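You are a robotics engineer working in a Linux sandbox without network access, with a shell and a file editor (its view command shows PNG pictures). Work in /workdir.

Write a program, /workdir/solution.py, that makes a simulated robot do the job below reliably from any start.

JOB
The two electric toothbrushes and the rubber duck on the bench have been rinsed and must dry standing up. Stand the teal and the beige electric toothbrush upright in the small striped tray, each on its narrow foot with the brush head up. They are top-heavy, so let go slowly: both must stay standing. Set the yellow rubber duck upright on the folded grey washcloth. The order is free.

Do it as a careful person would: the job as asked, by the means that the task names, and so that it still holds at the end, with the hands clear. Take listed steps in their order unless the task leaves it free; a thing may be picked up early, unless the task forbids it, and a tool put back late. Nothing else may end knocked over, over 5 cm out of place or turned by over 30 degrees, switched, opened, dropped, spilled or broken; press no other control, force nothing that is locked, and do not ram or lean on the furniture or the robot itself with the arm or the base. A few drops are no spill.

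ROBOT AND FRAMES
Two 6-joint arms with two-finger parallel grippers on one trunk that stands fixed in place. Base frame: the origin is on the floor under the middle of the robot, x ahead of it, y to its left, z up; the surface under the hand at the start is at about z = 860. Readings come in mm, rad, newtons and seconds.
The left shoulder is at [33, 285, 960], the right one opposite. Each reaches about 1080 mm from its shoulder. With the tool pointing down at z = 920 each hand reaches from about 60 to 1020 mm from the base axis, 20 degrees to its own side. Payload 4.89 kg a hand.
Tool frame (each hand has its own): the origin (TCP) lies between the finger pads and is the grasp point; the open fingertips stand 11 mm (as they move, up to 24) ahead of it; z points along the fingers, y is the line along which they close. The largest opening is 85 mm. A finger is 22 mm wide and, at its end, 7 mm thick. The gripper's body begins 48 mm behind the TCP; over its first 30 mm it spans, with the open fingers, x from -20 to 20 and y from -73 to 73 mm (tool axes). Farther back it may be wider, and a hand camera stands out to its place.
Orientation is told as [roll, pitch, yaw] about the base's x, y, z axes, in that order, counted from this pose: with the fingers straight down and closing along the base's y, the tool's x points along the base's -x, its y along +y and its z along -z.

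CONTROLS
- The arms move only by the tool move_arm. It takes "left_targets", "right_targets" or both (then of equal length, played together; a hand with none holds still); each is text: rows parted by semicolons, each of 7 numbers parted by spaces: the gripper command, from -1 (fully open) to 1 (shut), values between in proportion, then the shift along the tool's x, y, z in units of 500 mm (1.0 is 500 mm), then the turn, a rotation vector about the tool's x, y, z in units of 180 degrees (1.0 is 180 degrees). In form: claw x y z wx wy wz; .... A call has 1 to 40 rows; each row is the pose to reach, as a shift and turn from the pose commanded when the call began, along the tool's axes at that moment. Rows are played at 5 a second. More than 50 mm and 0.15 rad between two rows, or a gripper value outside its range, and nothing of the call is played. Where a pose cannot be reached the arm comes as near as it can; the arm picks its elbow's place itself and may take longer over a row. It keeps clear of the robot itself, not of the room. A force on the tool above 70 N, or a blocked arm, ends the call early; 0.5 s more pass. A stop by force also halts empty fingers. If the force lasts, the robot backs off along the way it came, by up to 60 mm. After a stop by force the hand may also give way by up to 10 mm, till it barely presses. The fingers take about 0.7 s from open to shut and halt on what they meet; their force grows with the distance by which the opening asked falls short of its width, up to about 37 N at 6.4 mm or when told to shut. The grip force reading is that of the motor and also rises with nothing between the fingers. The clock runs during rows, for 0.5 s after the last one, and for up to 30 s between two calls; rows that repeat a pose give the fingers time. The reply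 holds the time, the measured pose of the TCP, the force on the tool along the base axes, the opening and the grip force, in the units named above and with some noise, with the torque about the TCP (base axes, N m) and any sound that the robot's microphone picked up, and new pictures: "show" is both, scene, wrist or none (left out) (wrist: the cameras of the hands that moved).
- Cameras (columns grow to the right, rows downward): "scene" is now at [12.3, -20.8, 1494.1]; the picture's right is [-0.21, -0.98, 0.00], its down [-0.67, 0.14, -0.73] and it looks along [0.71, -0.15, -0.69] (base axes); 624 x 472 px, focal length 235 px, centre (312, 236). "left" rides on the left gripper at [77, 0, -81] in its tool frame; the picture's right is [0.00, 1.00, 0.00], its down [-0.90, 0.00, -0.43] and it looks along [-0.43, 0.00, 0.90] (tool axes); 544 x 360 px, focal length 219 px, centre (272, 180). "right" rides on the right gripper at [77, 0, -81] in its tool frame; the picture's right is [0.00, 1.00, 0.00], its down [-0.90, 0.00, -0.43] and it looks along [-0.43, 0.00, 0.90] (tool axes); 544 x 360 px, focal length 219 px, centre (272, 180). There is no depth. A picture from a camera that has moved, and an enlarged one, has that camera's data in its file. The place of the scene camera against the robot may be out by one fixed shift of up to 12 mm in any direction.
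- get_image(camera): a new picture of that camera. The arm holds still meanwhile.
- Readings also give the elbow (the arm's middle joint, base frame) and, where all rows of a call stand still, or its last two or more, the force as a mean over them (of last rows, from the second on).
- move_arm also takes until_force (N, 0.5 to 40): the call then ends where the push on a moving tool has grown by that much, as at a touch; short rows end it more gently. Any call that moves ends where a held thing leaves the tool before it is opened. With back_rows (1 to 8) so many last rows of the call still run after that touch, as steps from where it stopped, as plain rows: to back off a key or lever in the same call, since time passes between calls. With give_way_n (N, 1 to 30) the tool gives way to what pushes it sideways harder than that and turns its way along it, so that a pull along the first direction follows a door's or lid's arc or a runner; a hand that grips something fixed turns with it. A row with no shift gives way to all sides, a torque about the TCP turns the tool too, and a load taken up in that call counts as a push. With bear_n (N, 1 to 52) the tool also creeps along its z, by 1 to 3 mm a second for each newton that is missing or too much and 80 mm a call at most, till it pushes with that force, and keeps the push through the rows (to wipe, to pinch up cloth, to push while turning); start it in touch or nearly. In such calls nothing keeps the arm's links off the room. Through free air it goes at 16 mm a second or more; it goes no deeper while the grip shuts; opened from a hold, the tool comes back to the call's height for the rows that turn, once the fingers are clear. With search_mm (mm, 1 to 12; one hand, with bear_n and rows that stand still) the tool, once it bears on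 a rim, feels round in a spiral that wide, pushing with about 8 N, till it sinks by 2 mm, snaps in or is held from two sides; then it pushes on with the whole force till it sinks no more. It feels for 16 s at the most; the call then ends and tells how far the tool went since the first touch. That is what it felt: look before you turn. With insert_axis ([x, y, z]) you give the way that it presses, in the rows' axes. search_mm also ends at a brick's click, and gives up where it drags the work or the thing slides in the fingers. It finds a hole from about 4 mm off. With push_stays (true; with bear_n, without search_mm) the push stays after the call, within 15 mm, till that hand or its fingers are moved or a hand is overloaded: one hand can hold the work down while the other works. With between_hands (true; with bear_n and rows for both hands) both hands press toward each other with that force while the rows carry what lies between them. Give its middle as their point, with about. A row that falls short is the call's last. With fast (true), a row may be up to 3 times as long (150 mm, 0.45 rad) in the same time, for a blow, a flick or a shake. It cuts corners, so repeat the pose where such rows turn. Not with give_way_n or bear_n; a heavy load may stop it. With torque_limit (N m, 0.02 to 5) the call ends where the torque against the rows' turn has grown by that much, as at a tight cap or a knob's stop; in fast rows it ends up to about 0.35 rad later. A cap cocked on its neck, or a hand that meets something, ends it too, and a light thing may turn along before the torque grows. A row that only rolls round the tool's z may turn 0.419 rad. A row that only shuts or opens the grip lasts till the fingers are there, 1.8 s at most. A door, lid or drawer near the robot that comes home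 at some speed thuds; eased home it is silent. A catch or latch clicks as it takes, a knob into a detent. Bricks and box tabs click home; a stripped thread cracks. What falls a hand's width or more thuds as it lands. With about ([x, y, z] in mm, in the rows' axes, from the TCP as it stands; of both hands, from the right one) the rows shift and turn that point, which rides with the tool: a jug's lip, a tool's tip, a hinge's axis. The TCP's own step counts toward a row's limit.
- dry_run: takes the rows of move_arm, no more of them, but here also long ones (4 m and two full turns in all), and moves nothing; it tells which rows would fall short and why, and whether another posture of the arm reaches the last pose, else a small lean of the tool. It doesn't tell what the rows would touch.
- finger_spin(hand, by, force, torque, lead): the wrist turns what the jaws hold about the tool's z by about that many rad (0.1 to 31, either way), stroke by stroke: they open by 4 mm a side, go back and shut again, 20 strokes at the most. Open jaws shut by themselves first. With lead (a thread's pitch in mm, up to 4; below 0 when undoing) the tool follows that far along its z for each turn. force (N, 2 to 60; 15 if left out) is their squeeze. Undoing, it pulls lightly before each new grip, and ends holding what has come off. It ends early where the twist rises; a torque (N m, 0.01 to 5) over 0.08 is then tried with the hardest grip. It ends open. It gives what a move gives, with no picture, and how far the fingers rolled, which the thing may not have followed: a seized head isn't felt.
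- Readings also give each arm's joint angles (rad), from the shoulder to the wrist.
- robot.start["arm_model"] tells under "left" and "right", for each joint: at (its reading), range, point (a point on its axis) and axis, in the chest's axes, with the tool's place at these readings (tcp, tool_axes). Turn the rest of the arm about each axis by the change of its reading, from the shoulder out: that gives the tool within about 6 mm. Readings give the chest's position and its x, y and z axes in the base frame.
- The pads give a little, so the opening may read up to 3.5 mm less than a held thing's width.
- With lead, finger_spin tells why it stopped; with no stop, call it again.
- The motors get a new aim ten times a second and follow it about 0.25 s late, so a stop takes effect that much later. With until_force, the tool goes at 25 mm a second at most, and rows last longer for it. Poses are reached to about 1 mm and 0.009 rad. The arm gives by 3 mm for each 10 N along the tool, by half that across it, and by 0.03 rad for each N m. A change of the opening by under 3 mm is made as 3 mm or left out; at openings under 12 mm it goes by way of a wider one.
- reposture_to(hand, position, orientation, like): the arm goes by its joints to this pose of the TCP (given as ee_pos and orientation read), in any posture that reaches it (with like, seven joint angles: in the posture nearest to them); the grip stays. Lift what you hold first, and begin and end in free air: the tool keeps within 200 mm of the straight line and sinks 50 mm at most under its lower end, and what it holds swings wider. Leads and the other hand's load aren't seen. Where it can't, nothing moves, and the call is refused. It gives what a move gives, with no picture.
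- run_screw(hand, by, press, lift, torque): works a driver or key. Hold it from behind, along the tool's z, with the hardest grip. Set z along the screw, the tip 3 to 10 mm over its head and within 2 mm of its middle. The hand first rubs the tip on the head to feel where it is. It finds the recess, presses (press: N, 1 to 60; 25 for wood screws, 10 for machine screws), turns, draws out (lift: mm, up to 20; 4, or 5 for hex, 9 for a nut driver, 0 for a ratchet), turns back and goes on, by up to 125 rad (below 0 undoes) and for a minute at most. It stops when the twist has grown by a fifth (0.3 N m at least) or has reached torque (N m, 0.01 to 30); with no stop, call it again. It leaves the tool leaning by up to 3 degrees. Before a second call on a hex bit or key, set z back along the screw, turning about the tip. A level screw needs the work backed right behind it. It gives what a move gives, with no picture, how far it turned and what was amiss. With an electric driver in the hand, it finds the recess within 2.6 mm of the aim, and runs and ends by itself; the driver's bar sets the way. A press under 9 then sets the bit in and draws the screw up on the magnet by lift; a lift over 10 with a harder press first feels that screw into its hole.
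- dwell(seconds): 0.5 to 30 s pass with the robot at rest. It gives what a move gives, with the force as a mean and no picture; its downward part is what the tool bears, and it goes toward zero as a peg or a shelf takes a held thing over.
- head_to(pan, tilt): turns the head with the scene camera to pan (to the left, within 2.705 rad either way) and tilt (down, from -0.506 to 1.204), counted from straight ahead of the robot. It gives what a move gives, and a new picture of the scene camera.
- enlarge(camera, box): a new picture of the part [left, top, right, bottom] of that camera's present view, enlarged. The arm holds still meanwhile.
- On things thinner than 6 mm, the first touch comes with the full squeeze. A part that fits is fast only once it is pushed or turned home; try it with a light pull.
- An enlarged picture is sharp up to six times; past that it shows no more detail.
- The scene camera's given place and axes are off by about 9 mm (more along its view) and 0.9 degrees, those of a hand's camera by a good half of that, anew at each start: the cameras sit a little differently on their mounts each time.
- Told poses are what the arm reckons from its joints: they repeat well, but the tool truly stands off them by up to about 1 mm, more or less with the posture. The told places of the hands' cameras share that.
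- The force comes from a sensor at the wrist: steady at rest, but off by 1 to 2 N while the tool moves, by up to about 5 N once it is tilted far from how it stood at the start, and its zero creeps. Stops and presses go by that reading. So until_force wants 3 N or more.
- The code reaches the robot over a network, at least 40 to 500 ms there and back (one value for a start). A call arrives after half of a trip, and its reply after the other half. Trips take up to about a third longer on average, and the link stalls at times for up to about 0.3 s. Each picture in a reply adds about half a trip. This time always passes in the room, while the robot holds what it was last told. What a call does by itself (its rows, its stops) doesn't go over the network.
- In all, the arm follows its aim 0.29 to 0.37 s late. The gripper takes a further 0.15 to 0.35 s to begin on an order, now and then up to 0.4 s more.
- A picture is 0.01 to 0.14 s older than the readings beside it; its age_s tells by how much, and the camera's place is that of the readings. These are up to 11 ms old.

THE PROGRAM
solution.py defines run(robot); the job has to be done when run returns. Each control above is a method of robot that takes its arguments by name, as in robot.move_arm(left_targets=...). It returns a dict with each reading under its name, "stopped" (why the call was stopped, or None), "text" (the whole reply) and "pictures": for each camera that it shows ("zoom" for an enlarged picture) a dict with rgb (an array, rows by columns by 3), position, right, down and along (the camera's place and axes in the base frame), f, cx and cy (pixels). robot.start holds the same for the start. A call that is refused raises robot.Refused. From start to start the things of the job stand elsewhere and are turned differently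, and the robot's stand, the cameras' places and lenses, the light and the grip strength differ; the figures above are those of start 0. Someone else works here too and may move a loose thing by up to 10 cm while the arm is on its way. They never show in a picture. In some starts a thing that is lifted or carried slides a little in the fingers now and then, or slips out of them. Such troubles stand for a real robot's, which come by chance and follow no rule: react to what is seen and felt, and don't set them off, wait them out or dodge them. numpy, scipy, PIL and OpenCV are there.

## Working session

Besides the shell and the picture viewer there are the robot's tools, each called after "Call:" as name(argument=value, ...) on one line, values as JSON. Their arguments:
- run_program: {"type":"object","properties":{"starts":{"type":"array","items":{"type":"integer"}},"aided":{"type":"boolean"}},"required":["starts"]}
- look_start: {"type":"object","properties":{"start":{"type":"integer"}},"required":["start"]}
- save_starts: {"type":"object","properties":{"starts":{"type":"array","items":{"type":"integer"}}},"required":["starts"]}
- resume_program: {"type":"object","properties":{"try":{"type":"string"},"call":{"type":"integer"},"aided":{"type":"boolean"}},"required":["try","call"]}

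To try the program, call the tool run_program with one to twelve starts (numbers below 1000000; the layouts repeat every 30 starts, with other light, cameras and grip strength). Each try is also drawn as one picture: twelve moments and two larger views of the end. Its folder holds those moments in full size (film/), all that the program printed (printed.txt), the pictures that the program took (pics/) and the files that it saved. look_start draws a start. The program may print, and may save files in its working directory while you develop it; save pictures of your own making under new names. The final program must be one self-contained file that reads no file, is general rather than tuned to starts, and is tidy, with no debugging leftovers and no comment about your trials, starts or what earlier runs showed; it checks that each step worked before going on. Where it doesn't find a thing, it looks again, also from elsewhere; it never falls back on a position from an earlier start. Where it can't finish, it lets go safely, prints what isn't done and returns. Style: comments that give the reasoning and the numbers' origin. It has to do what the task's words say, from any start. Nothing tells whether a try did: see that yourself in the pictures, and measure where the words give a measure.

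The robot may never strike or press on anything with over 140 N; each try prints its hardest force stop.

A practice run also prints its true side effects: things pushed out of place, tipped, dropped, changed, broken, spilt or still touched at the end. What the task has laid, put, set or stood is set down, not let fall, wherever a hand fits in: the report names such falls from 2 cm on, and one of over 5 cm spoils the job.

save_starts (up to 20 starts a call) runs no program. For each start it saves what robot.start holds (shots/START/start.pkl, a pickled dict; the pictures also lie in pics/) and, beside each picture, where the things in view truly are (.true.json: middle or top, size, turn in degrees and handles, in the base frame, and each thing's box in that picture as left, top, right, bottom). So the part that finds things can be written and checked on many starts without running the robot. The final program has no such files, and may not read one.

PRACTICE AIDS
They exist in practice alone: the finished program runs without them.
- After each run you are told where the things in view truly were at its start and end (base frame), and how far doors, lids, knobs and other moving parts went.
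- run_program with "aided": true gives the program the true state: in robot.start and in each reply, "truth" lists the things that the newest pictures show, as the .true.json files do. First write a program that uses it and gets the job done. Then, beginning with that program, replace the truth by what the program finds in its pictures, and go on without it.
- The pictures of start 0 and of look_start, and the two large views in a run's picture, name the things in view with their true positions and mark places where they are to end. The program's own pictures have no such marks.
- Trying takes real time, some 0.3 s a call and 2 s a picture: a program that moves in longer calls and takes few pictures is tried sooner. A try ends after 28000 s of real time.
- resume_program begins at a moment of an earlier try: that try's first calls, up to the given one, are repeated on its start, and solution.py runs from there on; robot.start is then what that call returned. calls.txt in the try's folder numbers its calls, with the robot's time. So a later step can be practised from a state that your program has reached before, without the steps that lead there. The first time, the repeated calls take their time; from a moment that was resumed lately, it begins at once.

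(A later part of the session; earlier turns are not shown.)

```bash
cd /workdir && ls && wc -l src/*.py && cat runs/015_start63/log.txt | head -120
```

```text
__pycache__
base_exp.py
build.py
col.py
col2.py
colours.pkl
data.py
kin.py
mont.py
pics
runs
shots
show.py
solution.py
src
src_bak1
start0
t1.py
t_cal.py
t_cal2.py
t_cal3.py
t_cloth.py
t_cls.py
t_duck.py
t_fallen.py
t_false.py
t_find.py
t_hand.py
t_plan.py
t_prof.py
t_route.py
t_search.py
t_snap.py
tab.py
v
   74 src/a_head.py
  221 src/b1_view.py
  307 src/b2_things.py
  157 src/c_arm.py
  187 src/d_bench.py
  221 src/e_plan.py
  306 src/f_job.py
  147 src/x_aided.py
   84 src/y_dev.py
   16 src/z_drop.py
   20 src/z_ends.py
   15 src/z_lean.py
 1755 total
start duck [ 0 1 -0] -2 | beige [ 4 2 -0] 2.7 | teal [ 5 0 -0] 1.7 | tray [ 1 -0 0] -0 | cloth [-2 3 0] 1 ['left', 'right']
5 B.survey 3.0s duck [ 0 1 -0] -2 | beige [ 4 2 -0] 2.4 | teal [ 5 0 -0] 1.7 | tray [ 1 -0 0] -0 | cloth [-2 3 0] 1
7 J.look_down_on 0.6s duck [ 1 1 -0] 1 | beige [ 5 2 -0] 2.0 | teal [ 5 0 -0] 1.7 | tray [ 1 -0 0] -0 | cloth [-1 3 0] 1 missing ['tray']
14 L.take 0.1s right cost 15 lean 90 open 85.0 s 25 opening 68.0
16 J.still_there 0.0s cloth [-3 2 0] -0 True
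18 J.still_there 0.0s cloth [-3 2 0] -0 True
21 L.let_go 0.0s [ 564.5 -308.4  881.9] heading 85
23 J.confirm 0.1s duck [0 4 0] -3
27 B.survey 0.2s duck [ 1 3 -0] -3 | beige [ 5 2 -0] 2.0 | teal [ 5 0 -0] 1.7 | tray [ 1 -0 0] -0 | cloth [-3 2 0] -0
29 J.look_down_on 0.1s duck [ 1 3 -0] -3 | beige [ 2 0 -0] 1.7 | teal [ 5 0 -0] 1.7 | tray [ 1 -0 0] -0 | cloth [-3 2 0] -0 missing []
30 J.gauge 0.1s beige [ 2 1 -0] 0.1 z 876
30 P.relay 0.4s 32 right cost 15 lean -0 open 60 s 72 [-20.   0.   0.] 0
37 L.take 0.1s right cost 39 lean 30 open 60 s 58 opening 27.6
45 L.let_go 0.0s [629.4 -28.7 876.8] heading -1
# 45 Setback: the striped tray is out of sight.
49 B.survey 0.2s duck [ 1 3 -0] -3 | beige [0 0 2] 0.3 | teal [ 5 0 -0] 1.7 | tray [ 1 -0 0] -0 | cloth [-3 2 0] -0
51 J.look_down_on 0.1s duck [-0 1 -0] 6 | beige [ 2 -0 2] 0.3 | teal [ 5 0 -0] 1.7 | tray [ 3 -0 0] -0 | cloth [-3 2 0] -0 missing []
52 J.gauge 0.1s beige [ 2 1 -0] 0.4 z 876
59 L.take 0.1s right cost 25 lean 30 open 60 s 72 opening 27.2
67 L.let_go 0.0s [628.3 -26.3 876.3] heading -1
# 67 Setback: the striped tray is out of sight.
71 B.survey 0.2s duck [-0 1 -0] 6 | beige [ 0 -0 1] 0.7 | teal [ 5 0 -0] 1.7 | tray [ 3 -0 0] -0 | cloth [-3 2 0] -0
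73 J.look_down_on 0.1s duck [ 0 1 -0] 7 | beige [ 3 -0 1] 0.7 | teal [ 5 0 -0] 1.7 | tray [ 3 -0 0] -0 | cloth [-3 2 0] -0 missing []
74 J.gauge 0.1s beige [ 2 1 -0] 0.1 z 876
81 L.take 0.1s right cost 25 lean 30 open 60 s 72 opening 27.2
89 L.let_go 0.0s [629.  -25.6 876.4] heading -2
# 89 Setback: the striped tray is out of sight.
93 B.survey 0.2s duck [ 0 1 -0] 7 | beige [2 1 1] 0.4 | teal [ 5 0 -0] 1.7 | tray [ 3 -0 0] -0 | cloth [-3 2 0] -0
95 J.look_down_on 0.1s duck [ 1 1 -0] 4 | beige [2 0 1] 0.4 | teal [ 5 0 -0] 1.7 | tray [3 0 0] -1 | cloth [-3 2 0] -0 missing []
96 J.gauge 0.0s beige [ 2 1 -0] 0.3 z 876
103 L.take 0.1s right cost 25 lean 30 open 60 s 72 opening 27.2
111 L.let_go 0.0s [627.1 -25.7 876. ] heading -3
# 111 Setback: the striped tray is out of sight.
115 B.survey 0.2s duck [ 1 1 -0] 4 | beige [-0 -0 1] 0.3 | teal [ 5 0 -0] 1.7 | tray [3 0 0] -1 | cloth [-3 2 0] -0
117 J.look_down_on 0.1s duck [ 1 1 -0] 4 | beige [ 5 -1 1] 1.0 | teal [ 5 -1 -0] 1.7 | tray [4 1 0] -1 | cloth [-3 2 0] -0 missing []
121 B.triangulate 0.0s teal [ 3 -0 0] 1.8 z 877
121 J.gauge 0.2s teal [ 3 -1 -0] 0.1 z 876
128 L.take 0.1s left cost 13 lean 40 open 60 s 72 opening 27.2
130 J.still_there 0.0s tray [ 2 -1 0] -1 True
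132 J.still_there 0.0s tray [ 2 -1 0] -1 True
133 L.measure 0.1s teal [ 0 0 -0] 0.5 change 2.3
137 L.measure 0.1s teal [ 1 -2 -0] 0.6 change 0.4
   # 138 STOP stopped in row 11 (left hand): the force on the tool changed by as much as was asked; the 
140 L.let_go 0.0s [579.1 127.3 863.4] heading -40
142 J.confirm 0.0s teal [ 0 -1 -1] 0.2
146 B.survey 0.2s duck [ 1 1 -0] 4 | beige [ 5 -1 1] 1.0 | teal [ 0 -1 -1] 0.2 | tray [ 2 -1 0] -1 | cloth [-3 2 0] -0
148 J.look_down_on 0.1s duck [ 1 1 -0] 4 | beige [ 2 -0 1] 0.3 | teal [ 0 -1 -1] 0.2 | tray [ 2 -1 0] -1 | cloth [-3 2 0] -0 missing []
149 J.gauge 0.0s beige [ 2 0 -0] 0.9 z 876
156 L.take 0.1s right cost 25 lean 30 open 60 s 72 opening 27.2
158 J.still_there 0.0s tray [-0 -3 0] -1 True
160 J.still_there 0.0s tray [-2 -3 0] 0 True
161 L.measure 0.1s beige [-1 -1 0] 1.0 change 0.9
165 L.measure 0.1s beige [-1 -1 -0] 1.0 change 0.3
   # 166 STOP stopped in row 11 (right hand): the force on the tool changed by as much as was asked; the
168 L.let_go 0.0s [529.9  62.3 864.3] heading 40
170 J.confirm 0.0s beige [-1 -1 0] 0.1
174 B.survey 0.2s duck [ 1 1 -0] 4 | beige [-1 -1 0] 0.1 | teal [ 0 -1 -1] 0.2 | tray [-2 -3 0] 0 | cloth [-3 2 0] -0
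END t 318.7 {'beige': (array([531.,  63., 939.]), 0), 'teal': (array([579., 129., 939.]), 0), 'tray': (array([554.,  97., 875.]), 0), 'duck': (array([ 564., -312.,  919.]), 0), 'cloth': (array([ 567., -310.,  870.]), 0)}
```

```bash
cd /workdir && cat src/a_head.py src/b1_view.py
```

```text
"""Stand two electric toothbrushes in the striped tray and set the rubber duck on the washcloth.

Lengths are in mm and in the base frame unless a name says otherwise.  A pose is a pair
(position, rotation matrix).  The sizes of the things were measured on the things themselves.
"""
import copy
import itertools
from collections import namedtuple
from operator import itemgetter

import cv2
import numpy as np
from scipy import ndimage, optimize
from scipy.spatial import ConvexHull, cKDTree
from scipy.spatial.transform import Rotation

BENCH = 860.0
UP = np.array([0.0, 0.0, 1.0])
FINGERS_DOWN = np.diag([-1.0, 1.0, -1.0])       # the tool's axes at orientation [0, 0, 0]


class Setback(Exception):
    """A step did not work out; the caller looks again and decides anew."""


class DeadEnd(Setback):
    """A setback that another try will hardly mend."""


def unit(vector):
    return vector / np.linalg.norm(vector, axis=-1, keepdims=True)


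def turn(axis, degrees):
    return Rotation.from_rotvec(np.radians(degrees) * np.asarray(axis, float)).as_matrix()


def heading(degrees):
    return np.array([np.cos(np.radians(degrees)), np.sin(np.radians(degrees)), 0.0])


def bearing(vector):
    return np.degrees(np.arctan2(vector[1], vector[0]))


def angle_between(a, b):
    return np.degrees(np.arccos(np.clip(unit(a) @ unit(b), -1, 1)))


def swing(a, b):
    """The shortest rotation that takes direction a to direction b."""
    return Rotation.align_vectors([b], [a])[0].as_matrix()


def at_height(point, z):
    return np.array([point[0], point[1], z])


def shifted(pose, shift):
    return pose[0] + shift, pose[1]


def compose(outer, inner):
    return outer[0] + outer[1] @ inner[0], outer[1] @ inner[1]


def inverse(pose):
    return -pose[1].T @ pose[0], pose[1].T


def place(pose, points):
    return pose[0] + np.asarray(points) @ pose[1].T


# ---------------------------------------------------------------------------------------------
# Pictures
# ---------------------------------------------------------------------------------------------

def ramp(value, zero, one):
    return np.clip((value - zero) / (one - zero), 0, 1)


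def box(xs, ys, zs):
    return np.array(list(itertools.product(xs, ys, zs)), float)


def sample(image, pixels):
    """The image's values between pixels; pixels has (column, row) as its last axis."""
    grid = pixels.reshape(-1, pixels.shape[-2], 2).astype(np.float32)
    values = cv2.remap(image, grid, None, cv2.INTER_LINEAR, borderMode=cv2.BORDER_REPLICATE)
    return values.reshape(pixels.shape[:-1] + image.shape[2:])


def climb(score, steps, rounds):
    """Maximises score(x) from x = 0 by a pattern search that halves its steps `rounds` times."""
    moves = np.diag(np.array(steps, float))[np.nonzero(steps)]
    x = np.zeros(len(steps))
    best = score(x)
    for _ in range(rounds):
        for _ in range(12):
            before = x
            for move in moves:
                for trial in (x + move, x - move):
                    value = score(trial)
                    if value > best:
                        x, best = trial, value
                        break
            if x is before:
                break
            stride = x - before                     # follow a slanting ridge while that pays
            while (value := score(x + stride)) > best:
                x, best = x + stride, value
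        moves = moves / 2
    return x, best


class View:
    """A picture with its camera, and how much each pixel looks like each material (0 to 1)."""

    def __init__(self, picture, bench_points=np.zeros((0, 3))):
        self.rgb = picture["rgb"].astype(np.float32)
        self.height, self.width = self.rgb.shape[:2]
        self.position = np.array(picture["position"], float)
        self.axes = np.column_stack([picture["right"], picture["down"], picture["along"]])
        self.focal = picture["f"]
        self.centre = np.array([picture["cx"], picture["cy"]]) - 0.5    # array indices count middles
        self.visible = np.pad(np.ones((self.height - 2, self.width - 2), np.float32), 1)
        self.looks = self.classify()
        self.bench = self.bench_mask(bench_points)
        for name in ("grey", "drab"):       # floor and cabinets are grey too
            self.looks[name] = np.where(self.bench, self.looks[name], np.minimum(self.looks[name], 0.4))
        self.running_votes = {}

    def classify(self):
        """Colours are log ratios of channels less those of the wood, which cancels cast and light.

        Typical values (red, yellow, light): teal -0.42, -0.37, -0.25; beige 0, -0.15, 0; duck
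        0.03, 1.1, -0.15; tray -0.11, -0.26, 0.07; cloth -0.16, -0.32, -0.2.  The limits lie
        midway between them.
        """
        smooth = cv2.GaussianBlur(self.rgb, (0, 0), 0.9)
        r, g, b = np.moveaxis(np.log(smooth + 8), 2, 0)
        red, yellow = r - g, g - b
        wooden = ((red > 0.05) & (red < 0.4) & (yellow > 0.22) & (yellow < 0.75)
                  & (smooth[..., 1] > 80) & (smooth[..., 0] < 250))
        wood = [np.median(c[wooden]) for c in (red, yellow, g)] if wooden.mean() > 0.02 else (0.19, 0.34, 5.14)
        red, yellow, light = red - wood[0], yellow - wood[1], g - wood[2]
        self.light = light
        # Grain, shade and glare move the wood along red = 0.82 yellow; beige and grey lie 0.12 off
        # that line.  Where glare has clipped the red channel, only yellow and light are left.
        shade, clipped = light.clip(-0.45, 0.2), smooth[..., 0] > 246
        pale = np.where(clipped, ramp(yellow + 0.3 * light, -0.075, -0.105),
                        ramp(red - 0.82 * yellow - 0.036 * shade, 0.055, 0.09))
        pink = np.where(clipped, ramp(yellow + 0.3 * light, -0.18, -0.155),
                        ramp(red - 0.3 * yellow + 0.07 * shade, -0.005, 0.02))
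        cool = ramp(yellow + 0.08 * light, -0.13, -0.19)
        greenish = ramp(red - 0.3 * yellow, -0.085, -0.125) * ~clipped
        looks = {
            "teal": greenish * ramp(yellow, -0.52, -0.46) * ramp(yellow, -0.02, -0.08),
            "beige": pale * pink * ramp(yellow + 0.08 * light, -0.26, -0.22) * ramp(red, 0.2, 0.15)
            * ramp(light, -1.2, -0.9),
            "yellow": ramp(yellow, 0.16, 0.36) * ramp(red, -0.24, -0.18),
            "orange": ramp(yellow, 0.0, 0.15) * ramp(red, 0.22, 0.36),
            "grey": cool * (1 - pink) * (1 - greenish) * ramp(light, -1.3, -1.0),
            "wood": (1 - pale) * (1 - cool * ~clipped) * ramp(yellow, 0.26, 0.16) * ramp(light, -0.9, -0.7)
            * np.maximum(ramp(red - 0.82 * yellow, -0.09, -0.06), clipped),
        }
        looks["white"] = looks["grey"] * ramp(light, -0.45, -0.15)
        looks["warm grey"] = looks["grey"] * ramp(red + yellow + 0.1 * light, -0.44, -0.38)     # tray, not cloth
        looks["yellow"] = ndimage.grey_closing(looks["yellow"], 5)      # fills eyes and highlights
        # The tray's outer walls are dark brown and off-white, and tinted by the wood beside them.
        looks["drab"] = (1 - looks["wood"]) * (1 - looks["yellow"]) * (1 - looks["teal"])
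        return {name: look.astype(np.float32) for name, look in looks.items()}

    def bench_mask(self, bench_points):
        """1 within the outline of all the wood and of the points that are known to lie on the bench."""
        wood = ndimage.binary_opening(self.looks["wood"] > 0.8, np.ones((7, 7)))
        ahead = bench_points[(bench_points - self.position) @ self.axes[:, 2] > 20]
        pixels = np.concatenate([np.argwhere(wood)[:, ::-1], self.project(ahead)]).astype(np.int32, order="C")
        mask = np.zeros(wood.shape, np.uint8)
        return cv2.fillConvexPoly(mask, cv2.convexHull(pixels), 1) if len(pixels) else mask

    def copy(self):
        twin = copy.copy(self)
        twin.visible = self.visible.copy()
        return twin

    def project(self, points):
        local = (np.asarray(points) - self.position) @ self.axes
        return self.centre + self.focal * local[..., :2] / np.maximum(local[..., 2:], 5.0)

    def unproject(self, pixels, z):
        """The points at height z that these pixels show."""
        flat = (np.asarray(pixels, float) - self.centre) / self.focal
        rays = flat @ self.axes[:, :2].T + self.axes[:, 2]
        return self.position + rays * ((z - self.position[2]) / np.minimum(rays[..., 2:], -0.05))

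    def outline(self, points):
        return cv2.convexHull(self.project(points).astype(np.float32))[:, 0]

    def stencil(self, solids):
        """1 where any of these convex solids appears."""
        mask = np.zeros((self.height, self.width), np.uint8)
        for points in solids:
            corners = np.round(16 * self.outline(points).clip(-1e5, 1e5)).astype(np.int32)
            cv2.fillConvexPoly(mask, corners, 1, shift=4)
        return mask

    def hide(self, solids, margin=2):
        """Marks the pixels behind these solids as telling nothing, for or against."""
        self.visible[cv2.dilate(self.stencil(solids), np.ones((2 * margin + 1,) * 2, np.uint8)) > 0] = 0
        self.running_votes = {}

    def share(self, material, solid):
        """The share of that material in what shows of a convex solid."""
        return np.average(self.looks[material], weights=self.stencil([solid]) * self.visible + 1e-9)

    def votes(self, material, corners):
        """Inside a convex polygon: the pixels of that material less all others, to a fraction of a pixel."""
        if material not in self.running_votes:
            votes = (2 * self.looks[material] - 1) * self.visible
            self.running_votes[material] = np.pad(np.cumsum(votes, 1, dtype=float), ((0, 0), (1, 1)))
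        running = self.running_votes[material]
        top, bottom = corners[:, 1].min(), corners[:, 1].max()
        rows = np.arange(max(0, round(top)), min(self.height - 1, round(bottom)) + 1)
        if len(rows) == 0 or top == bottom:
            return 0.0
        first = corners[:, 1].argmin()
        ring = np.concatenate([corners[first:], corners[:first + 1]])
        last = ring[:, 1].argmax()
        sums = []
        for side in (ring[:last + 1], ring[:last - 1:-1]):
            columns = (np.interp(rows, side[:, 1], side[:, 0]) + 0.5).clip(0, self.width)
            whole = columns.astype(int)
            sums.append(running[rows, whole] + (columns - whole) * (running[rows, whole + 1] - running[rows, whole]))
        share = np.minimum(rows + 0.5, bottom) - np.maximum(rows - 0.5, top)
        return float(share @ (sums[0] - sums[1]))


def fingertip_reach(opening):
    """How far the fingertips stand ahead of the TCP: an arc from 24 mm shut to 11 mm open."""
    return 24 - 13 * (opening / 85) ** 2


def finger_solids(opening):
    """Convex solids (tool frame) that cover what the hand camera sees of its own gripper."""
    half, tip = opening / 2, fingertip_reach(opening)
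    pad = box((-11, 11), (half, half + 10), (tip - 38, tip))
    links = np.concatenate([box((-14, 14), (half, half + 20), (tip - 33,)), box((-20, 20), (6, 75), (-58,))])
    return [solid * [1, side, 1] for solid in (pad, links) for side in (-1, 1)] + [
        box((-20, 20), (-45, 45), (-70, -48))]


def remount(view, tool, correction):
    """Moves the view's camera by a shift in the tool's axes and a roll (degrees) about its sight."""
    view.position = view.position + tool[1] @ correction[:3]
    view.axes = view.axes @ turn(UP, correction[3])


# The free outline of a fully open fingertip as the hand camera sees it (tool frame, y counted
# outward from the gripping face): up its back, over its end, and down the far edge of its face.
FINGERTIP = np.array([(9.3, 8.0, 4), (9.0, 8.3, 11), (9.0, 0.15, 11), (-10.4, 0.15, 11), (-11.0, 0.5, -14)])


def mount_correction(view, tool, opening):
    """How the hand camera truly sits, from where it sees the edges of the open black fingertips.

    The mount is off by some 5 mm, too much for a grip with 8 mm to spare on each side.  Returns
    the correction for remount() and the share of the edges that were found there.
    """
    points, normals = [], []
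    for side in (-1, 1):
        chain = place(tool, (FINGERTIP + [0, opening / 2, 0]) * [1, side, 1])
        for a, b, count in zip(chain, chain[1:], (6, 12, 12, 14)):
            points.append(a + np.linspace(0.15, 0.85, count)[:, None] * (b - a))
            along = unit(view.project(b) - view.project(a))
            normals.append(np.tile(side * np.array([-along[1], along[0]]), (count, 1)))
    points, normals = np.concatenate(points), np.concatenate(normals)
    brightness = np.minimum(np.exp(view.light), 1.0)

    def contrast(correction, gap):
        local = (points - view.position - tool[1] @ correction[:3]) @ view.axes @ turn(UP, correction[3])
        pixels = view.centre + view.focal * local[:, :2] / local[:, 2:]
        outside, inside = sample(brightness, np.stack([pixels + gap * normals, pixels - gap * normals]))
        return outside - inside

    grid = box(np.arange(-14, 15, 2), np.arange(-14, 15, 2), np.arange(-12, 13, 3)) @ view.axes.T @ tool[1]
    correction = max(np.pad(grid, ((0, 0), (0, 1))), key=lambda c: contrast(c, 3.5).sum())
    for gap, steps in ((2.5, (1, 1, 1, 0.5)), (1.0, (0.5, 0.5, 0.5, 0.25))):
        def guess(x):
            return correction + np.append(tool[1].T @ view.axes @ x[:3], x[3])
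        correction = guess(climb(lambda x: contrast(guess(x), gap).sum(), steps, 4)[0])
    return correction, np.mean(contrast(correction, 2.0) > 0.2)
```

```bash
cd /workdir && cat src/b2_things.py src/c_arm.py
```

```text
# ---------------------------------------------------------------------------------------------
# The things, and how they are found in a picture
# ---------------------------------------------------------------------------------------------

TRAY_FLOOR, CLOTH_TOP = BENCH + 4, BENCH + 21
# The part of the bench's plane that either hand can reach, in cells of 6 mm.
CELL = 6.0
CELLS = np.stack(np.meshgrid(np.arange(300, 1020, CELL), np.arange(-850, 850, CELL), BENCH, indexing="ij"), -1)[:, :, 0]


def loft(*rings, corners=24):
    """The points of level ellipses, each given as (z, half length, half width, x of its middle)."""
    circle = np.array([heading(angle) for angle in np.arange(corners) * 360 / corners])
    return np.concatenate([circle * [a, b, 0] + [x, 0, z] for z, a, b, x in rings])


def filling(solid):
    """Points 4 mm apart that fill a convex solid."""
    low, high = solid.min(0), solid.max(0)
    grid = box(*(np.linspace(a, b, int((b - a) / 4) + 2) for a, b in zip(low, high)))
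    faces = ConvexHull(solid).equations
    return np.concatenate([solid, grid[(grid @ faces[:, :3].T + faces[:, 3]).max(1) < 0.5]])


def border(view, points, spacing):
    """Points round a convex solid's outline, about `spacing` mm apart, and its outward normals in the picture."""
    corners = points[cv2.convexHull(view.project(points).astype(np.float32), returnPoints=False)[:, 0]]
    ring = np.concatenate([corners, corners[:1]])
    run = np.append(0, np.cumsum(np.linalg.norm(np.diff(ring, axis=0), axis=1)))
    stops = np.arange(spacing / 2, run[-1], spacing)
    sides = np.diff(view.project(ring), axis=0)[np.searchsorted(run, stops) - 1]
    return np.column_stack([np.interp(stops, run, c) for c in ring.T]), unit(sides[:, ::-1] * [1, -1] + 1e-9)


class Thing:
    """A thing of the job: its shape as convex solids in its own frame, and where it was last seen."""

    material = None         # the colour of `solids`
    edge_material = None
    solids = ()
    mark = None             # (colour, solid) of a small part that tells which way round the thing is
    yaws = ()               # the turns from which the search sets out
    pass_grade = 0.6
    least_showing = 0.7     # of less than this share of it, a picture tells too little
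    slack = 4.0             # how far the true outline may lie from that of `solids`

    def __init__(self, name, bulk):
        self.name, self.bulk = name, bulk           # bulk: convex solids that make up all of it
        self.middle = (self.solids[0].min(0) + self.solids[0].max(0)) / 2
        self.points = np.concatenate([filling(solid) for solid in bulk])
        self.tree = cKDTree(self.points)
        self.pose = None                            # None while it is not known where the thing is

    @property
    def centre(self):
        return place(self.pose, self.middle)

    def distances(self, points):
        """How far each point is from the thing, up to 100 mm."""
        return self.tree.query(place(inverse(self.pose), points), distance_upper_bound=100)[0].clip(0, 100)

    def way_to(self, pose):
        """The farthest that any of its points is from where that pose has it."""
        return np.linalg.norm(place(pose, self.points) - place(self.pose, self.points), axis=1).max()

    def showing(self, view, pose=None):
        """The share of it that ought to be in the picture."""
        return sample(view.visible, view.project(place(pose or self.pose, self.points[::7]))[None]).mean()

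    def stances(self):
        """The ways it can rest, as (height of its middle, rotation)."""
        return [(BENCH + self.middle[2], turn(UP, yaw)) for yaw in self.yaws]

    def nudged(self, pose, shift, twist):
        """The pose shifted, and turned about the thing's middle by a rotation vector in degrees."""
        rotation = cv2.Rodrigues(np.radians(twist))[0] @ pose[1]
        return place(pose, self.middle) + shift - rotation @ self.middle, rotation

    def agreement(self, view, pose):
        """The pixels of the right colour inside the thing's outline less those of a wrong one."""
        outlines = [view.outline(place(pose, solid)) for solid in self.solids]
        total = sum(view.votes(self.material, outline) for outline in outlines)
        for pair in itertools.combinations(outlines, 2):
            area, overlap = cv2.intersectConvexConvex(*pair)
            if area > 1:
                total -= view.votes(self.material, cv2.convexHull(overlap)[:, 0])
        if self.mark:
            total += 2 * view.votes(self.mark[0], view.outline(place(pose, self.mark[1])))
        return total

    def settle(self, view, pose, rounds=5):
        """Slides and turns the thing on its support till it agrees best with the picture."""
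        centre = place(pose, self.middle)
        lengthwise = turn(UP, bearing(view.unproject(view.project(centre + pose[1][:, 2]), centre[2]) - centre))

        def guess(x):
            return self.nudged(pose, lengthwise @ at_height(x, 0), x[2] * UP)
        return guess(climb(lambda x: self.agreement(view, guess(x)), (8, 8, 10), rounds)[0])

    def edges(self, view, pose, reach):
        """The sharp edges within `reach` mm of the outline, which are truer than the colours' limits.

        Returns points of the outline (own frame), the pixels where they show, normals and weights.
        """
        points, normals = border(view, place(pose, self.solids[0]), 1.0)
        scale = view.focal / np.median((points - view.position) @ view.axes[:, 2]).clip(50)    # pixels a mm
        count = int(4 * max(2.5, reach * scale))                    # four probes to a pixel
        probes = view.project(points)[:, None] + np.arange(-count, count + 1)[:, None] / 4 * normals[:, None]
        slope = ndimage.gaussian_filter(sample(view.rgb, probes), (1, 2.5, 0), order=(0, 1, 0), mode="nearest")
        width = 4 * max(1.5, 1.2 * scale)
        look = sample(view.looks[self.edge_material or self.material], probes)
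        colour_ends = (-2.5 * width * ndimage.gaussian_filter1d(look, width, 1, order=1, mode="nearest")).clip(0)
        # A glossy rim mirrors what lies behind it and is lost in places, so neighbours are pooled.
        merit = ndimage.gaussian_filter1d(np.log1p(np.linalg.norm(slope, axis=2)) * (0.3 + colour_ends), 3, 0)
        best = merit.argmax(1)
        good = (sample(view.visible, probes).min(1) > 0.5) & (np.abs(best - count) < count - 1)
        weights = 0.6 * np.sqrt((merit.max(1) - merit.mean(1)).clip(0, 1))
        return place(inverse(pose), points[good]), probes[good, best[good]], normals[good], weights[good]

    def snap(self, view, pose, doubt):
        """Draws the outline onto the edges.  The pose is out by about `doubt`: mm along x, y, z, degrees about them."""
        def guess(x):
            return self.nudged(pose, *np.split(x * doubt, 2))

        def misses(x, points, pixels, normals, weights):
            miss = np.sum((view.project(place(guess(x), points)) - pixels) * normals, 1) / 0.7
            return np.append(weights * np.sign(miss) * np.sqrt(np.log1p(miss ** 2)), x)     # strays count little

        x = np.zeros(6)
        for reach in (7.0, 3.0, 1.5):
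            x = optimize.least_squares(misses, x, args=self.edges(view, guess(x), reach)).x
        return guess(x)

    def grade(self, view, pose):
        """The share of the outline that has the thing's colour just inside and not just outside."""
        contrasts, count = [], 0
        for solid in self.solids:
            points, normals = border(view, place(pose, solid), 5)
            reach = np.maximum(2.5, self.slack * view.focal / np.linalg.norm(points - view.position, axis=1))
            probes = view.project(points) + np.array([-1, 1])[:, None, None] * reach[:, None] * normals
            others = view.stencil([place(pose, other) for other in self.solids if other is not solid])
            free = sample(others, probes)[1] == 0
            inside, outside = sample(view.looks[self.material], probes) > 0.5
            contrasts.extend((inside & ~outside)[free & (sample(view.visible, probes).min(0) > 0.5)])
            count += free.sum()
        return sum(contrasts) / max(len(contrasts), 0.35 * count)       # a third at least has to show

    def likeness(self, view, pose):
        """0 to 1, from what tells it from other things of its colour and size."""
        return 1.0

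    def gone(self, view):
        """Whether its place shows well, but hardly any of its colour."""
        return self.showing(view) > 0.25 and view.share(self.material, place(self.pose, self.solids[0])) < 0.2

    def follow(self, view):
        """Its pose if it is still about where it was, else None."""
        pose = self.settle(view, self.pose)
        near = np.linalg.norm(place(pose, self.middle) - self.centre) < 30
        return pose if near and self.grade(view, pose) > self.pass_grade else None

    def search(self, view):
        """The best (grade, pose) among all patches of the thing's colour within reach."""
        cells = CELLS + 20 * UP
        patches = ndimage.gaussian_filter(
            sample(view.looks[self.material] * view.visible * view.bench, view.project(cells)), 24 / CELL)
        steep = unit(view.position - cells)[..., 2] > 0.45      # a flat look tells nothing of distance
        peaks = (patches == ndimage.maximum_filter(patches, 7)) & (patches > 0.2) & steep
        best = (0.0, None)
        for seed in view.project(cells[peaks][np.argsort(-patches[peaks])[:20]]):
            poses = [(view.unproject(seed, z) - rotation @ self.middle, rotation) for z, rotation in self.stances()]
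            for rounds, keep in ((1, 4), (5, 1)):
                poses = sorted((self.settle(view, pose, rounds) for pose in poses),
                               key=lambda pose: -self.agreement(view, pose))[:keep]
            rating = self.grade(view, poses[0]) * self.likeness(view, poses[0])
            rating *= ramp(self.showing(view, poses[0]), self.least_showing - 0.4, self.least_showing)
            best = max(best, (rating, poses[0]), key=lambda found: found[0])
        return best


class Brush(Thing):
    """Its origin is the middle of the foot, and z runs toward the head."""

    solids = (loft((0, 14.55, 14.55, 0), (129, 13.55, 13.55, 0), (150, 8, 8, 0), corners=48),)
    mark = ("white", loft((152, 6, 6, 0), (200, 3, 3, 0), corners=8))

    balls = np.array([(0, 0, s, 16) for s in range(10, 145, 15)] + [(0, 0, s, 9) for s in range(160, 221, 15)], float)
    release = (24, 27, 30, 33, 36, 42, 52)
    clearance = 44.0                # over the tray's floor, so that the foot passes 18 mm over the rim
    lookouts = (-80, -40, 0, 40, 80)    # held upright, it has the camera low behind it, looking ahead
    LYING = BENCH + 16.5            # the height of its middle: 14.5 on its side, 17 on its key

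    def __init__(self, colour):
        neck_and_head = loft((150, 7, 7, 0), (222, 10, 10, 0), corners=8)
        super().__init__(f"{colour} toothbrush", (self.solids[0], neck_and_head))
        self.material = colour

    @property
    def axis(self):
        return self.pose[1][:, 2]

    @property
    def standing(self):
        return self.axis[2] > 0.7

    def stances(self):
        lying = [(self.LYING, swing(UP, heading(yaw))) for yaw in range(0, 360, 20)]
        return lying + [(TRAY_FLOOR + self.middle[2], np.eye(3))]

    def lay_flat(self, view):
        """Slides it along the line of sight onto the bare bench."""
        rotation = swing(UP, at_height(unit(self.axis[:2]), 0.025))
        middle = view.unproject(view.project(self.centre), self.LYING)
        self.pose = self.settle(view, (middle - rotation @ self.middle, rotation))

    def triangulate(self, views):
        """Finds its height and slope too, from views to either side of it."""
        sight = unit(views[0].position - self.centre)
        across = unit(np.cross(self.axis, UP))

        def guess(x):
            return self.nudged(self.pose, x[0] * sight + x[1] * across + x[2] * self.axis, x[3] * across + x[4] * UP)
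        self.pose = guess(climb(lambda x: sum(self.agreement(view, guess(x)) / view.focal ** 2 for view in views),
                                (16, 3, 3, 10, 3), 6)[0])

    def likeness(self, view, pose):
        """Unlike the pill box, a handle ends after 150 mm; unlike the comb, it goes on in a neck."""
        telling = view.visible * (1 - view.stencil([place(pose, self.solids[0])]))
        across = unit(np.cross(pose[1][:, 2], pose[0] - view.position))

        def share(material, start, end, beside=0):
            points = place(pose, np.outer(np.arange(start, end, 3), UP))
            pixels = view.project(np.stack([points - beside * across, points + beside * across]))
            return np.where(sample(telling, pixels) > 0.5, sample(view.looks[material], pixels), 0.5).mean()
        flaws = (share("wood", 156, 216), share(self.material, 165, 200, 11), share(self.material, -45, -20))
        return 1 - 0.6 * ramp(max(flaws), 0.3, 0.8)


class Duck(Thing):
    """Its origin is under its middle, and x runs toward the beak."""

    material = "yellow"
    solids = (loft((1, 12, 12, -3), (10, 33, 32, -3), (23, 39, 35.5, -6), (35, 15, 34, 1), (37, 8, 17, -31)),
              loft((32, 6, 6, 17), (38, 16, 16, 17), (50, 24, 22.5, 18.5), (59, 22, 22, 17), (69, 16, 16, 17),
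                   (75, 6, 6, 17), corners=16))
    mark = ("orange", box((36, 42), (-11, 11), (47, 52)))
    yaws = range(0, 360, 30)
    balls = np.array([(-16, 0, 26, 28), (10, 0, 26, 28), (17, 0, 53, 25)], float)
    release = (66, 72, 78, 85)
    clearance = 19.0                # over the cloth
    lookouts = (105, 180, 255)      # in the hand it hides all but what is under and beside the camera

    def __init__(self):
        super().__init__("rubber duck", self.solids)


class Cloth(Thing):
    """Its origin is under its middle."""

    where = "on the washcloth"
    material = "grey"
    # It is folded a little askew, and its edges are wavy.
    solids = (np.array([(x, y, z) for x, y in ((53, 45), (-60, 52), (-53, -45), (60, -52)) for z in (0.0, 19.0)]),)
    yaws = range(0, 180, 30)
    slack = 9.0
    least_showing = 0.5

    def __init__(self):
        super().__init__("washcloth", self.solids)

    def likeness(self, view, pose):
        """A fifth of the cloth at most has the warmer grey of the tray, of clear plastic and of glare."""
        return ramp(view.share("warm grey", place(pose, self.solids[0])), 0.45, 0.25)


class Tray(Thing):
    """Its origin is under its middle, and x runs along the longer sides."""

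    where = "in the striped tray"
    material = "drab"
    edge_material = "grey"
    pass_grade = 0.4            # its shadow blurs the foot of the walls
    solids = (box((-64, 64), (-51, 51), (0, 30)),)
    mark = ("grey", box((-64, 64), (-51, 51), (30,)))
    yaws = range(0, 180, 30)
    slack = 6.0
    least_showing = 0.55

    def __init__(self):
        self.walls = [box((-64, 64), (48 * side, 51 * side), (0, 30)) for side in (-1, 1)]
        self.walls += [box((61 * side, 64 * side), (-51, 51), (0, 30)) for side in (-1, 1)]
        super().__init__("striped tray", (*self.walls, box((-64, 64), (-51, 51), (0, 4))))

    def likeness(self, view, pose):
        """Stripes make the light ripple by 30 % along the outer walls; the cloth's folds, by 3 %."""
        ripples = [0.0]
        corners = place(pose, [(64, 51, 14), (-64, 51, 14), (-64, -51, 14), (64, -51, 14), (64, 51, 14)])
        for a, b in zip(corners, corners[1:]):
            pixels = view.project(np.linspace(a, b, 100)[8:-8])[None]
            seen = ndimage.minimum_filter1d(sample(view.visible, pixels)[0], 9) > 0.5
            if np.cross(b - a, UP) @ (view.position - a) > 0 and seen.sum() > 20:
                light = sample(view.light, pixels)[0]
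                ripples.append(np.median(np.abs(light - ndimage.uniform_filter1d(light, 9))[seen]))
        # From straight above no outer wall shows, and only its warmer grey is left to go by.
        warm = view.share("warm grey", place(pose, self.mark[1]))
        return max(ramp(max(ripples), 0.05, 0.12), 0.85 * ramp(warm, 0.4, 0.7))

# ---------------------------------------------------------------------------------------------
# The arms
# ---------------------------------------------------------------------------------------------

# Link lengths, worked out from the joint points in robot.start["arm_model"].
UPPER_ARM, FOREARM, WRIST_INSET, WRIST_LINK, WRIST_TO_TCP = 425.0, 392.0, 134.0, 100.0, 242.0
FULL_OPENING = 85.0


def glide(waypoints, pivot=np.zeros(3), step=30.0, step_degrees=5.0):
    """Poses that lead through the waypoints, the tool's point `pivot` going in straight lines."""
    poses = []
    for (p0, r0), (p1, r1) in zip(waypoints, waypoints[1:]):
        twist = Rotation.from_matrix(r0.T @ r1).as_rotvec()
        a, b = p0 + r0 @ pivot, p1 + r1 @ pivot
        angle = np.linalg.norm(twist)
        length = np.linalg.norm(b - a) + angle * np.linalg.norm(pivot)
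        count = int(max(length / step, np.degrees(angle) / step_degrees)) + 1
        shares = np.arange(1, count + 1) / count
        for share, r in zip(shares, r0 @ Rotation.from_rotvec(np.outer(shares, twist)).as_matrix()):
            poses.append((a + share * (b - a) - r @ pivot, r))
    return poses


def finger_balls(opening):
    """Balls (x, y, z, radius; tool frame) that cover the fingers and their links."""
    tip = fingertip_reach(opening)
    balls = [(x, out, z, radius) for x in (-7, 0, 7) for out, z, radius in ((4, tip - 4, 5), (5, tip - 14, 6))]
    balls += [(0, 4, -8, 13), (0, 13, -30, 19), (0, 12, -55, 22)]
    return np.array([(x, side * (opening / 2 + out), z, radius) for side in (-1, 1) for x, out, z, radius in balls])


# Balls that cover the gripper's body, the box on its back, the hand camera and the last joint.
HAND_BALLS = np.array([(0, -20, -68, 24), (0, 20, -68, 24), (0, 0, -105, 43), (0, 0, -145, 44),
                       (0, 0, -190, 46), (0, 0, -242, 54), (0, 0, -270, 48), (-42, 0, -110, 34),
                       (55, 0, -95, 14), (84, 0, -93, 23)], float)


class Arm:
    """One arm: its kinematics, and its moves in terms of absolute poses."""

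    def __init__(self, link, side):
        self.link, self.side = link, side
        self.outward = 1 if side == "left" else -1
        start = link.robot.start
        self.root = np.add(start["chest position"], start["arm_model"][side]["point"][0])
        # Here the arm hides nothing of the bench from the head and leaves the other arm room.
        self.rest = (self.root + [270, 140 * self.outward, 190], FINGERS_DOWN)
        self.aim = self.pose
        self.asked_opening = FULL_OPENING

    def reading(self, name):
        return np.array(self.link.reply[f"{self.side}_{name}"], float)

    @property
    def pose(self):
        rotation = Rotation.from_euler("xyz", self.reading("orientation")).as_matrix()
        return self.reading("ee_pos"), rotation @ FINGERS_DOWN

    @property
    def opening(self):
        return float(self.reading("opening"))

    def link_balls(self, poses):
        """Balls that cover wrist and forearm in each pose; None if a pose is out of easy reach.

        This is the closed-form inverse kinematics for the posture that the arm starts in
        (elbow up, wrist not flipped), which it keeps under move_arm.
        """
        p, r = np.array([pose[0] for pose in poses]), np.array([pose[1] for pose in poses])
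        wrist = p - WRIST_TO_TCP * r[:, :, 2]
        offset = wrist - self.root
        radius = np.hypot(offset[:, 0], offset[:, 1])
        if radius.min() < 230 or np.hypot(wrist[:, 0], wrist[:, 1]).min() < 260:
            return None                                 # too near its own shoulder or the trunk
        pan = np.arctan2(offset[:, 1], offset[:, 0]) + self.outward * np.arcsin(WRIST_INSET / radius)
        ahead = np.stack([np.cos(pan), np.sin(pan), 0 * pan], 1)
        across = np.cross(UP, ahead)
        link = np.cross(r[:, :, 2], across)
        if np.linalg.norm(link, axis=1).min() < 0.3:
            return None                                 # within 17 degrees of the wrist's dead point
        link = unit(link)
        knuckle = wrist - WRIST_LINK * link
        out, rise = np.sum((knuckle - self.root) * ahead, 1), knuckle[:, 2] - self.root[2]
        span = np.hypot(out, rise)
        if span.max() > UPPER_ARM + FOREARM - 14 or span.min() < 240:
            return None                                 # elbow nearly straight or folded
        roll = np.arctan2(np.sum(r[:, :, 1] * link, 1), -np.sum(r[:, :, 0] * link, 1))
        if np.abs(np.unwrap(roll)).max() > 2.9:
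            return None                                 # the last joint ends at 3.05 rad
        slope = np.arctan2(rise, out) + np.arccos(
            (UPPER_ARM ** 2 + span ** 2 - FOREARM ** 2) / (2 * UPPER_ARM * span))
        elbow = self.root + UPPER_ARM * (np.cos(slope)[:, None] * ahead + np.sin(slope)[:, None] * UP)
        cuff = knuckle + self.outward * WRIST_INSET * across
        centres = [(wrist + knuckle) / 2, knuckle, (knuckle + cuff) / 2]
        centres += [cuff + share * (elbow - cuff) for share in np.linspace(0, 0.75, 7)]
        centres = np.concatenate(centres)
        return np.column_stack([centres, np.full(len(centres), 56.0)])

    def row(self, pose):
        shift, rotation = compose(inverse(self.aim), pose)
        claw = 1 - 2 * self.asked_opening / FULL_OPENING
        values = [claw, *(shift / 500), *(Rotation.from_matrix(rotation).as_rotvec() / np.pi)]
        return " ".join(f"{value:.6f}" for value in values)

    def play(self, poses, **options):
        """Plays the poses as rows.  Returns why the arm stopped early, or None."""
        for first in range(0, len(poses), 40):
            part = poses[first:first + 40]
            rows = ";".join(self.row(pose) for pose in part)
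            stopped = self.link.call("move_arm", **{f"{self.side}_targets": rows}, **options)["stopped"]
            # Rows count from the commanded pose, which is not told.  The reading scatters round it
            # by 1 mm and 0.009 rad, so it only nudges the estimate, unless the move fell short.
            error = compose(inverse(part[-1]), self.pose)
            twist = Rotation.from_matrix(error[1]).as_rotvec()
            miss = max(np.linalg.norm(error[0]) / 4, np.linalg.norm(twist) / 0.02)
            if stopped or miss > 1:
                self.aim = self.pose
            else:
                self.aim = compose(part[-1], (0.4 * error[0], Rotation.from_rotvec(0.2 * twist).as_matrix()))
            if stopped or miss > 3:
                return stopped or f"the {self.side} arm fell short"
        return None

    def travel(self, waypoints, **pace):
        """Goes through the waypoints in free air."""
        stopped = self.play(glide([self.aim, *waypoints], **pace))
        if stopped:
            raise Setback(stopped.split(";")[0])

    def feel(self, pose, force, step):
        """Creeps toward the pose and tells whether something was touched on the way."""
        return self.play(glide([self.aim, pose], step=step), until_force=force) is not None

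    def grip(self, *openings):
        """Drives the fingers to one opening after the other while the arm holds still."""
        rows = []
        for self.asked_opening in openings:
            rows.append(self.row(self.aim))
        self.link.call("move_arm", **{f"{self.side}_targets": ";".join(rows)})


class Link:
    """The robot together with its latest reply."""

    def __init__(self, robot):
        self.robot, self.reply = robot, dict(robot.start)

    def call(self, control, **arguments):
        try:
            reply = getattr(self.robot, control)(**arguments)
        except self.robot.Refused as refusal:
            raise Setback(f"{control} was refused: {refusal}") from refusal
        self.reply.update(reply)
        return reply
```

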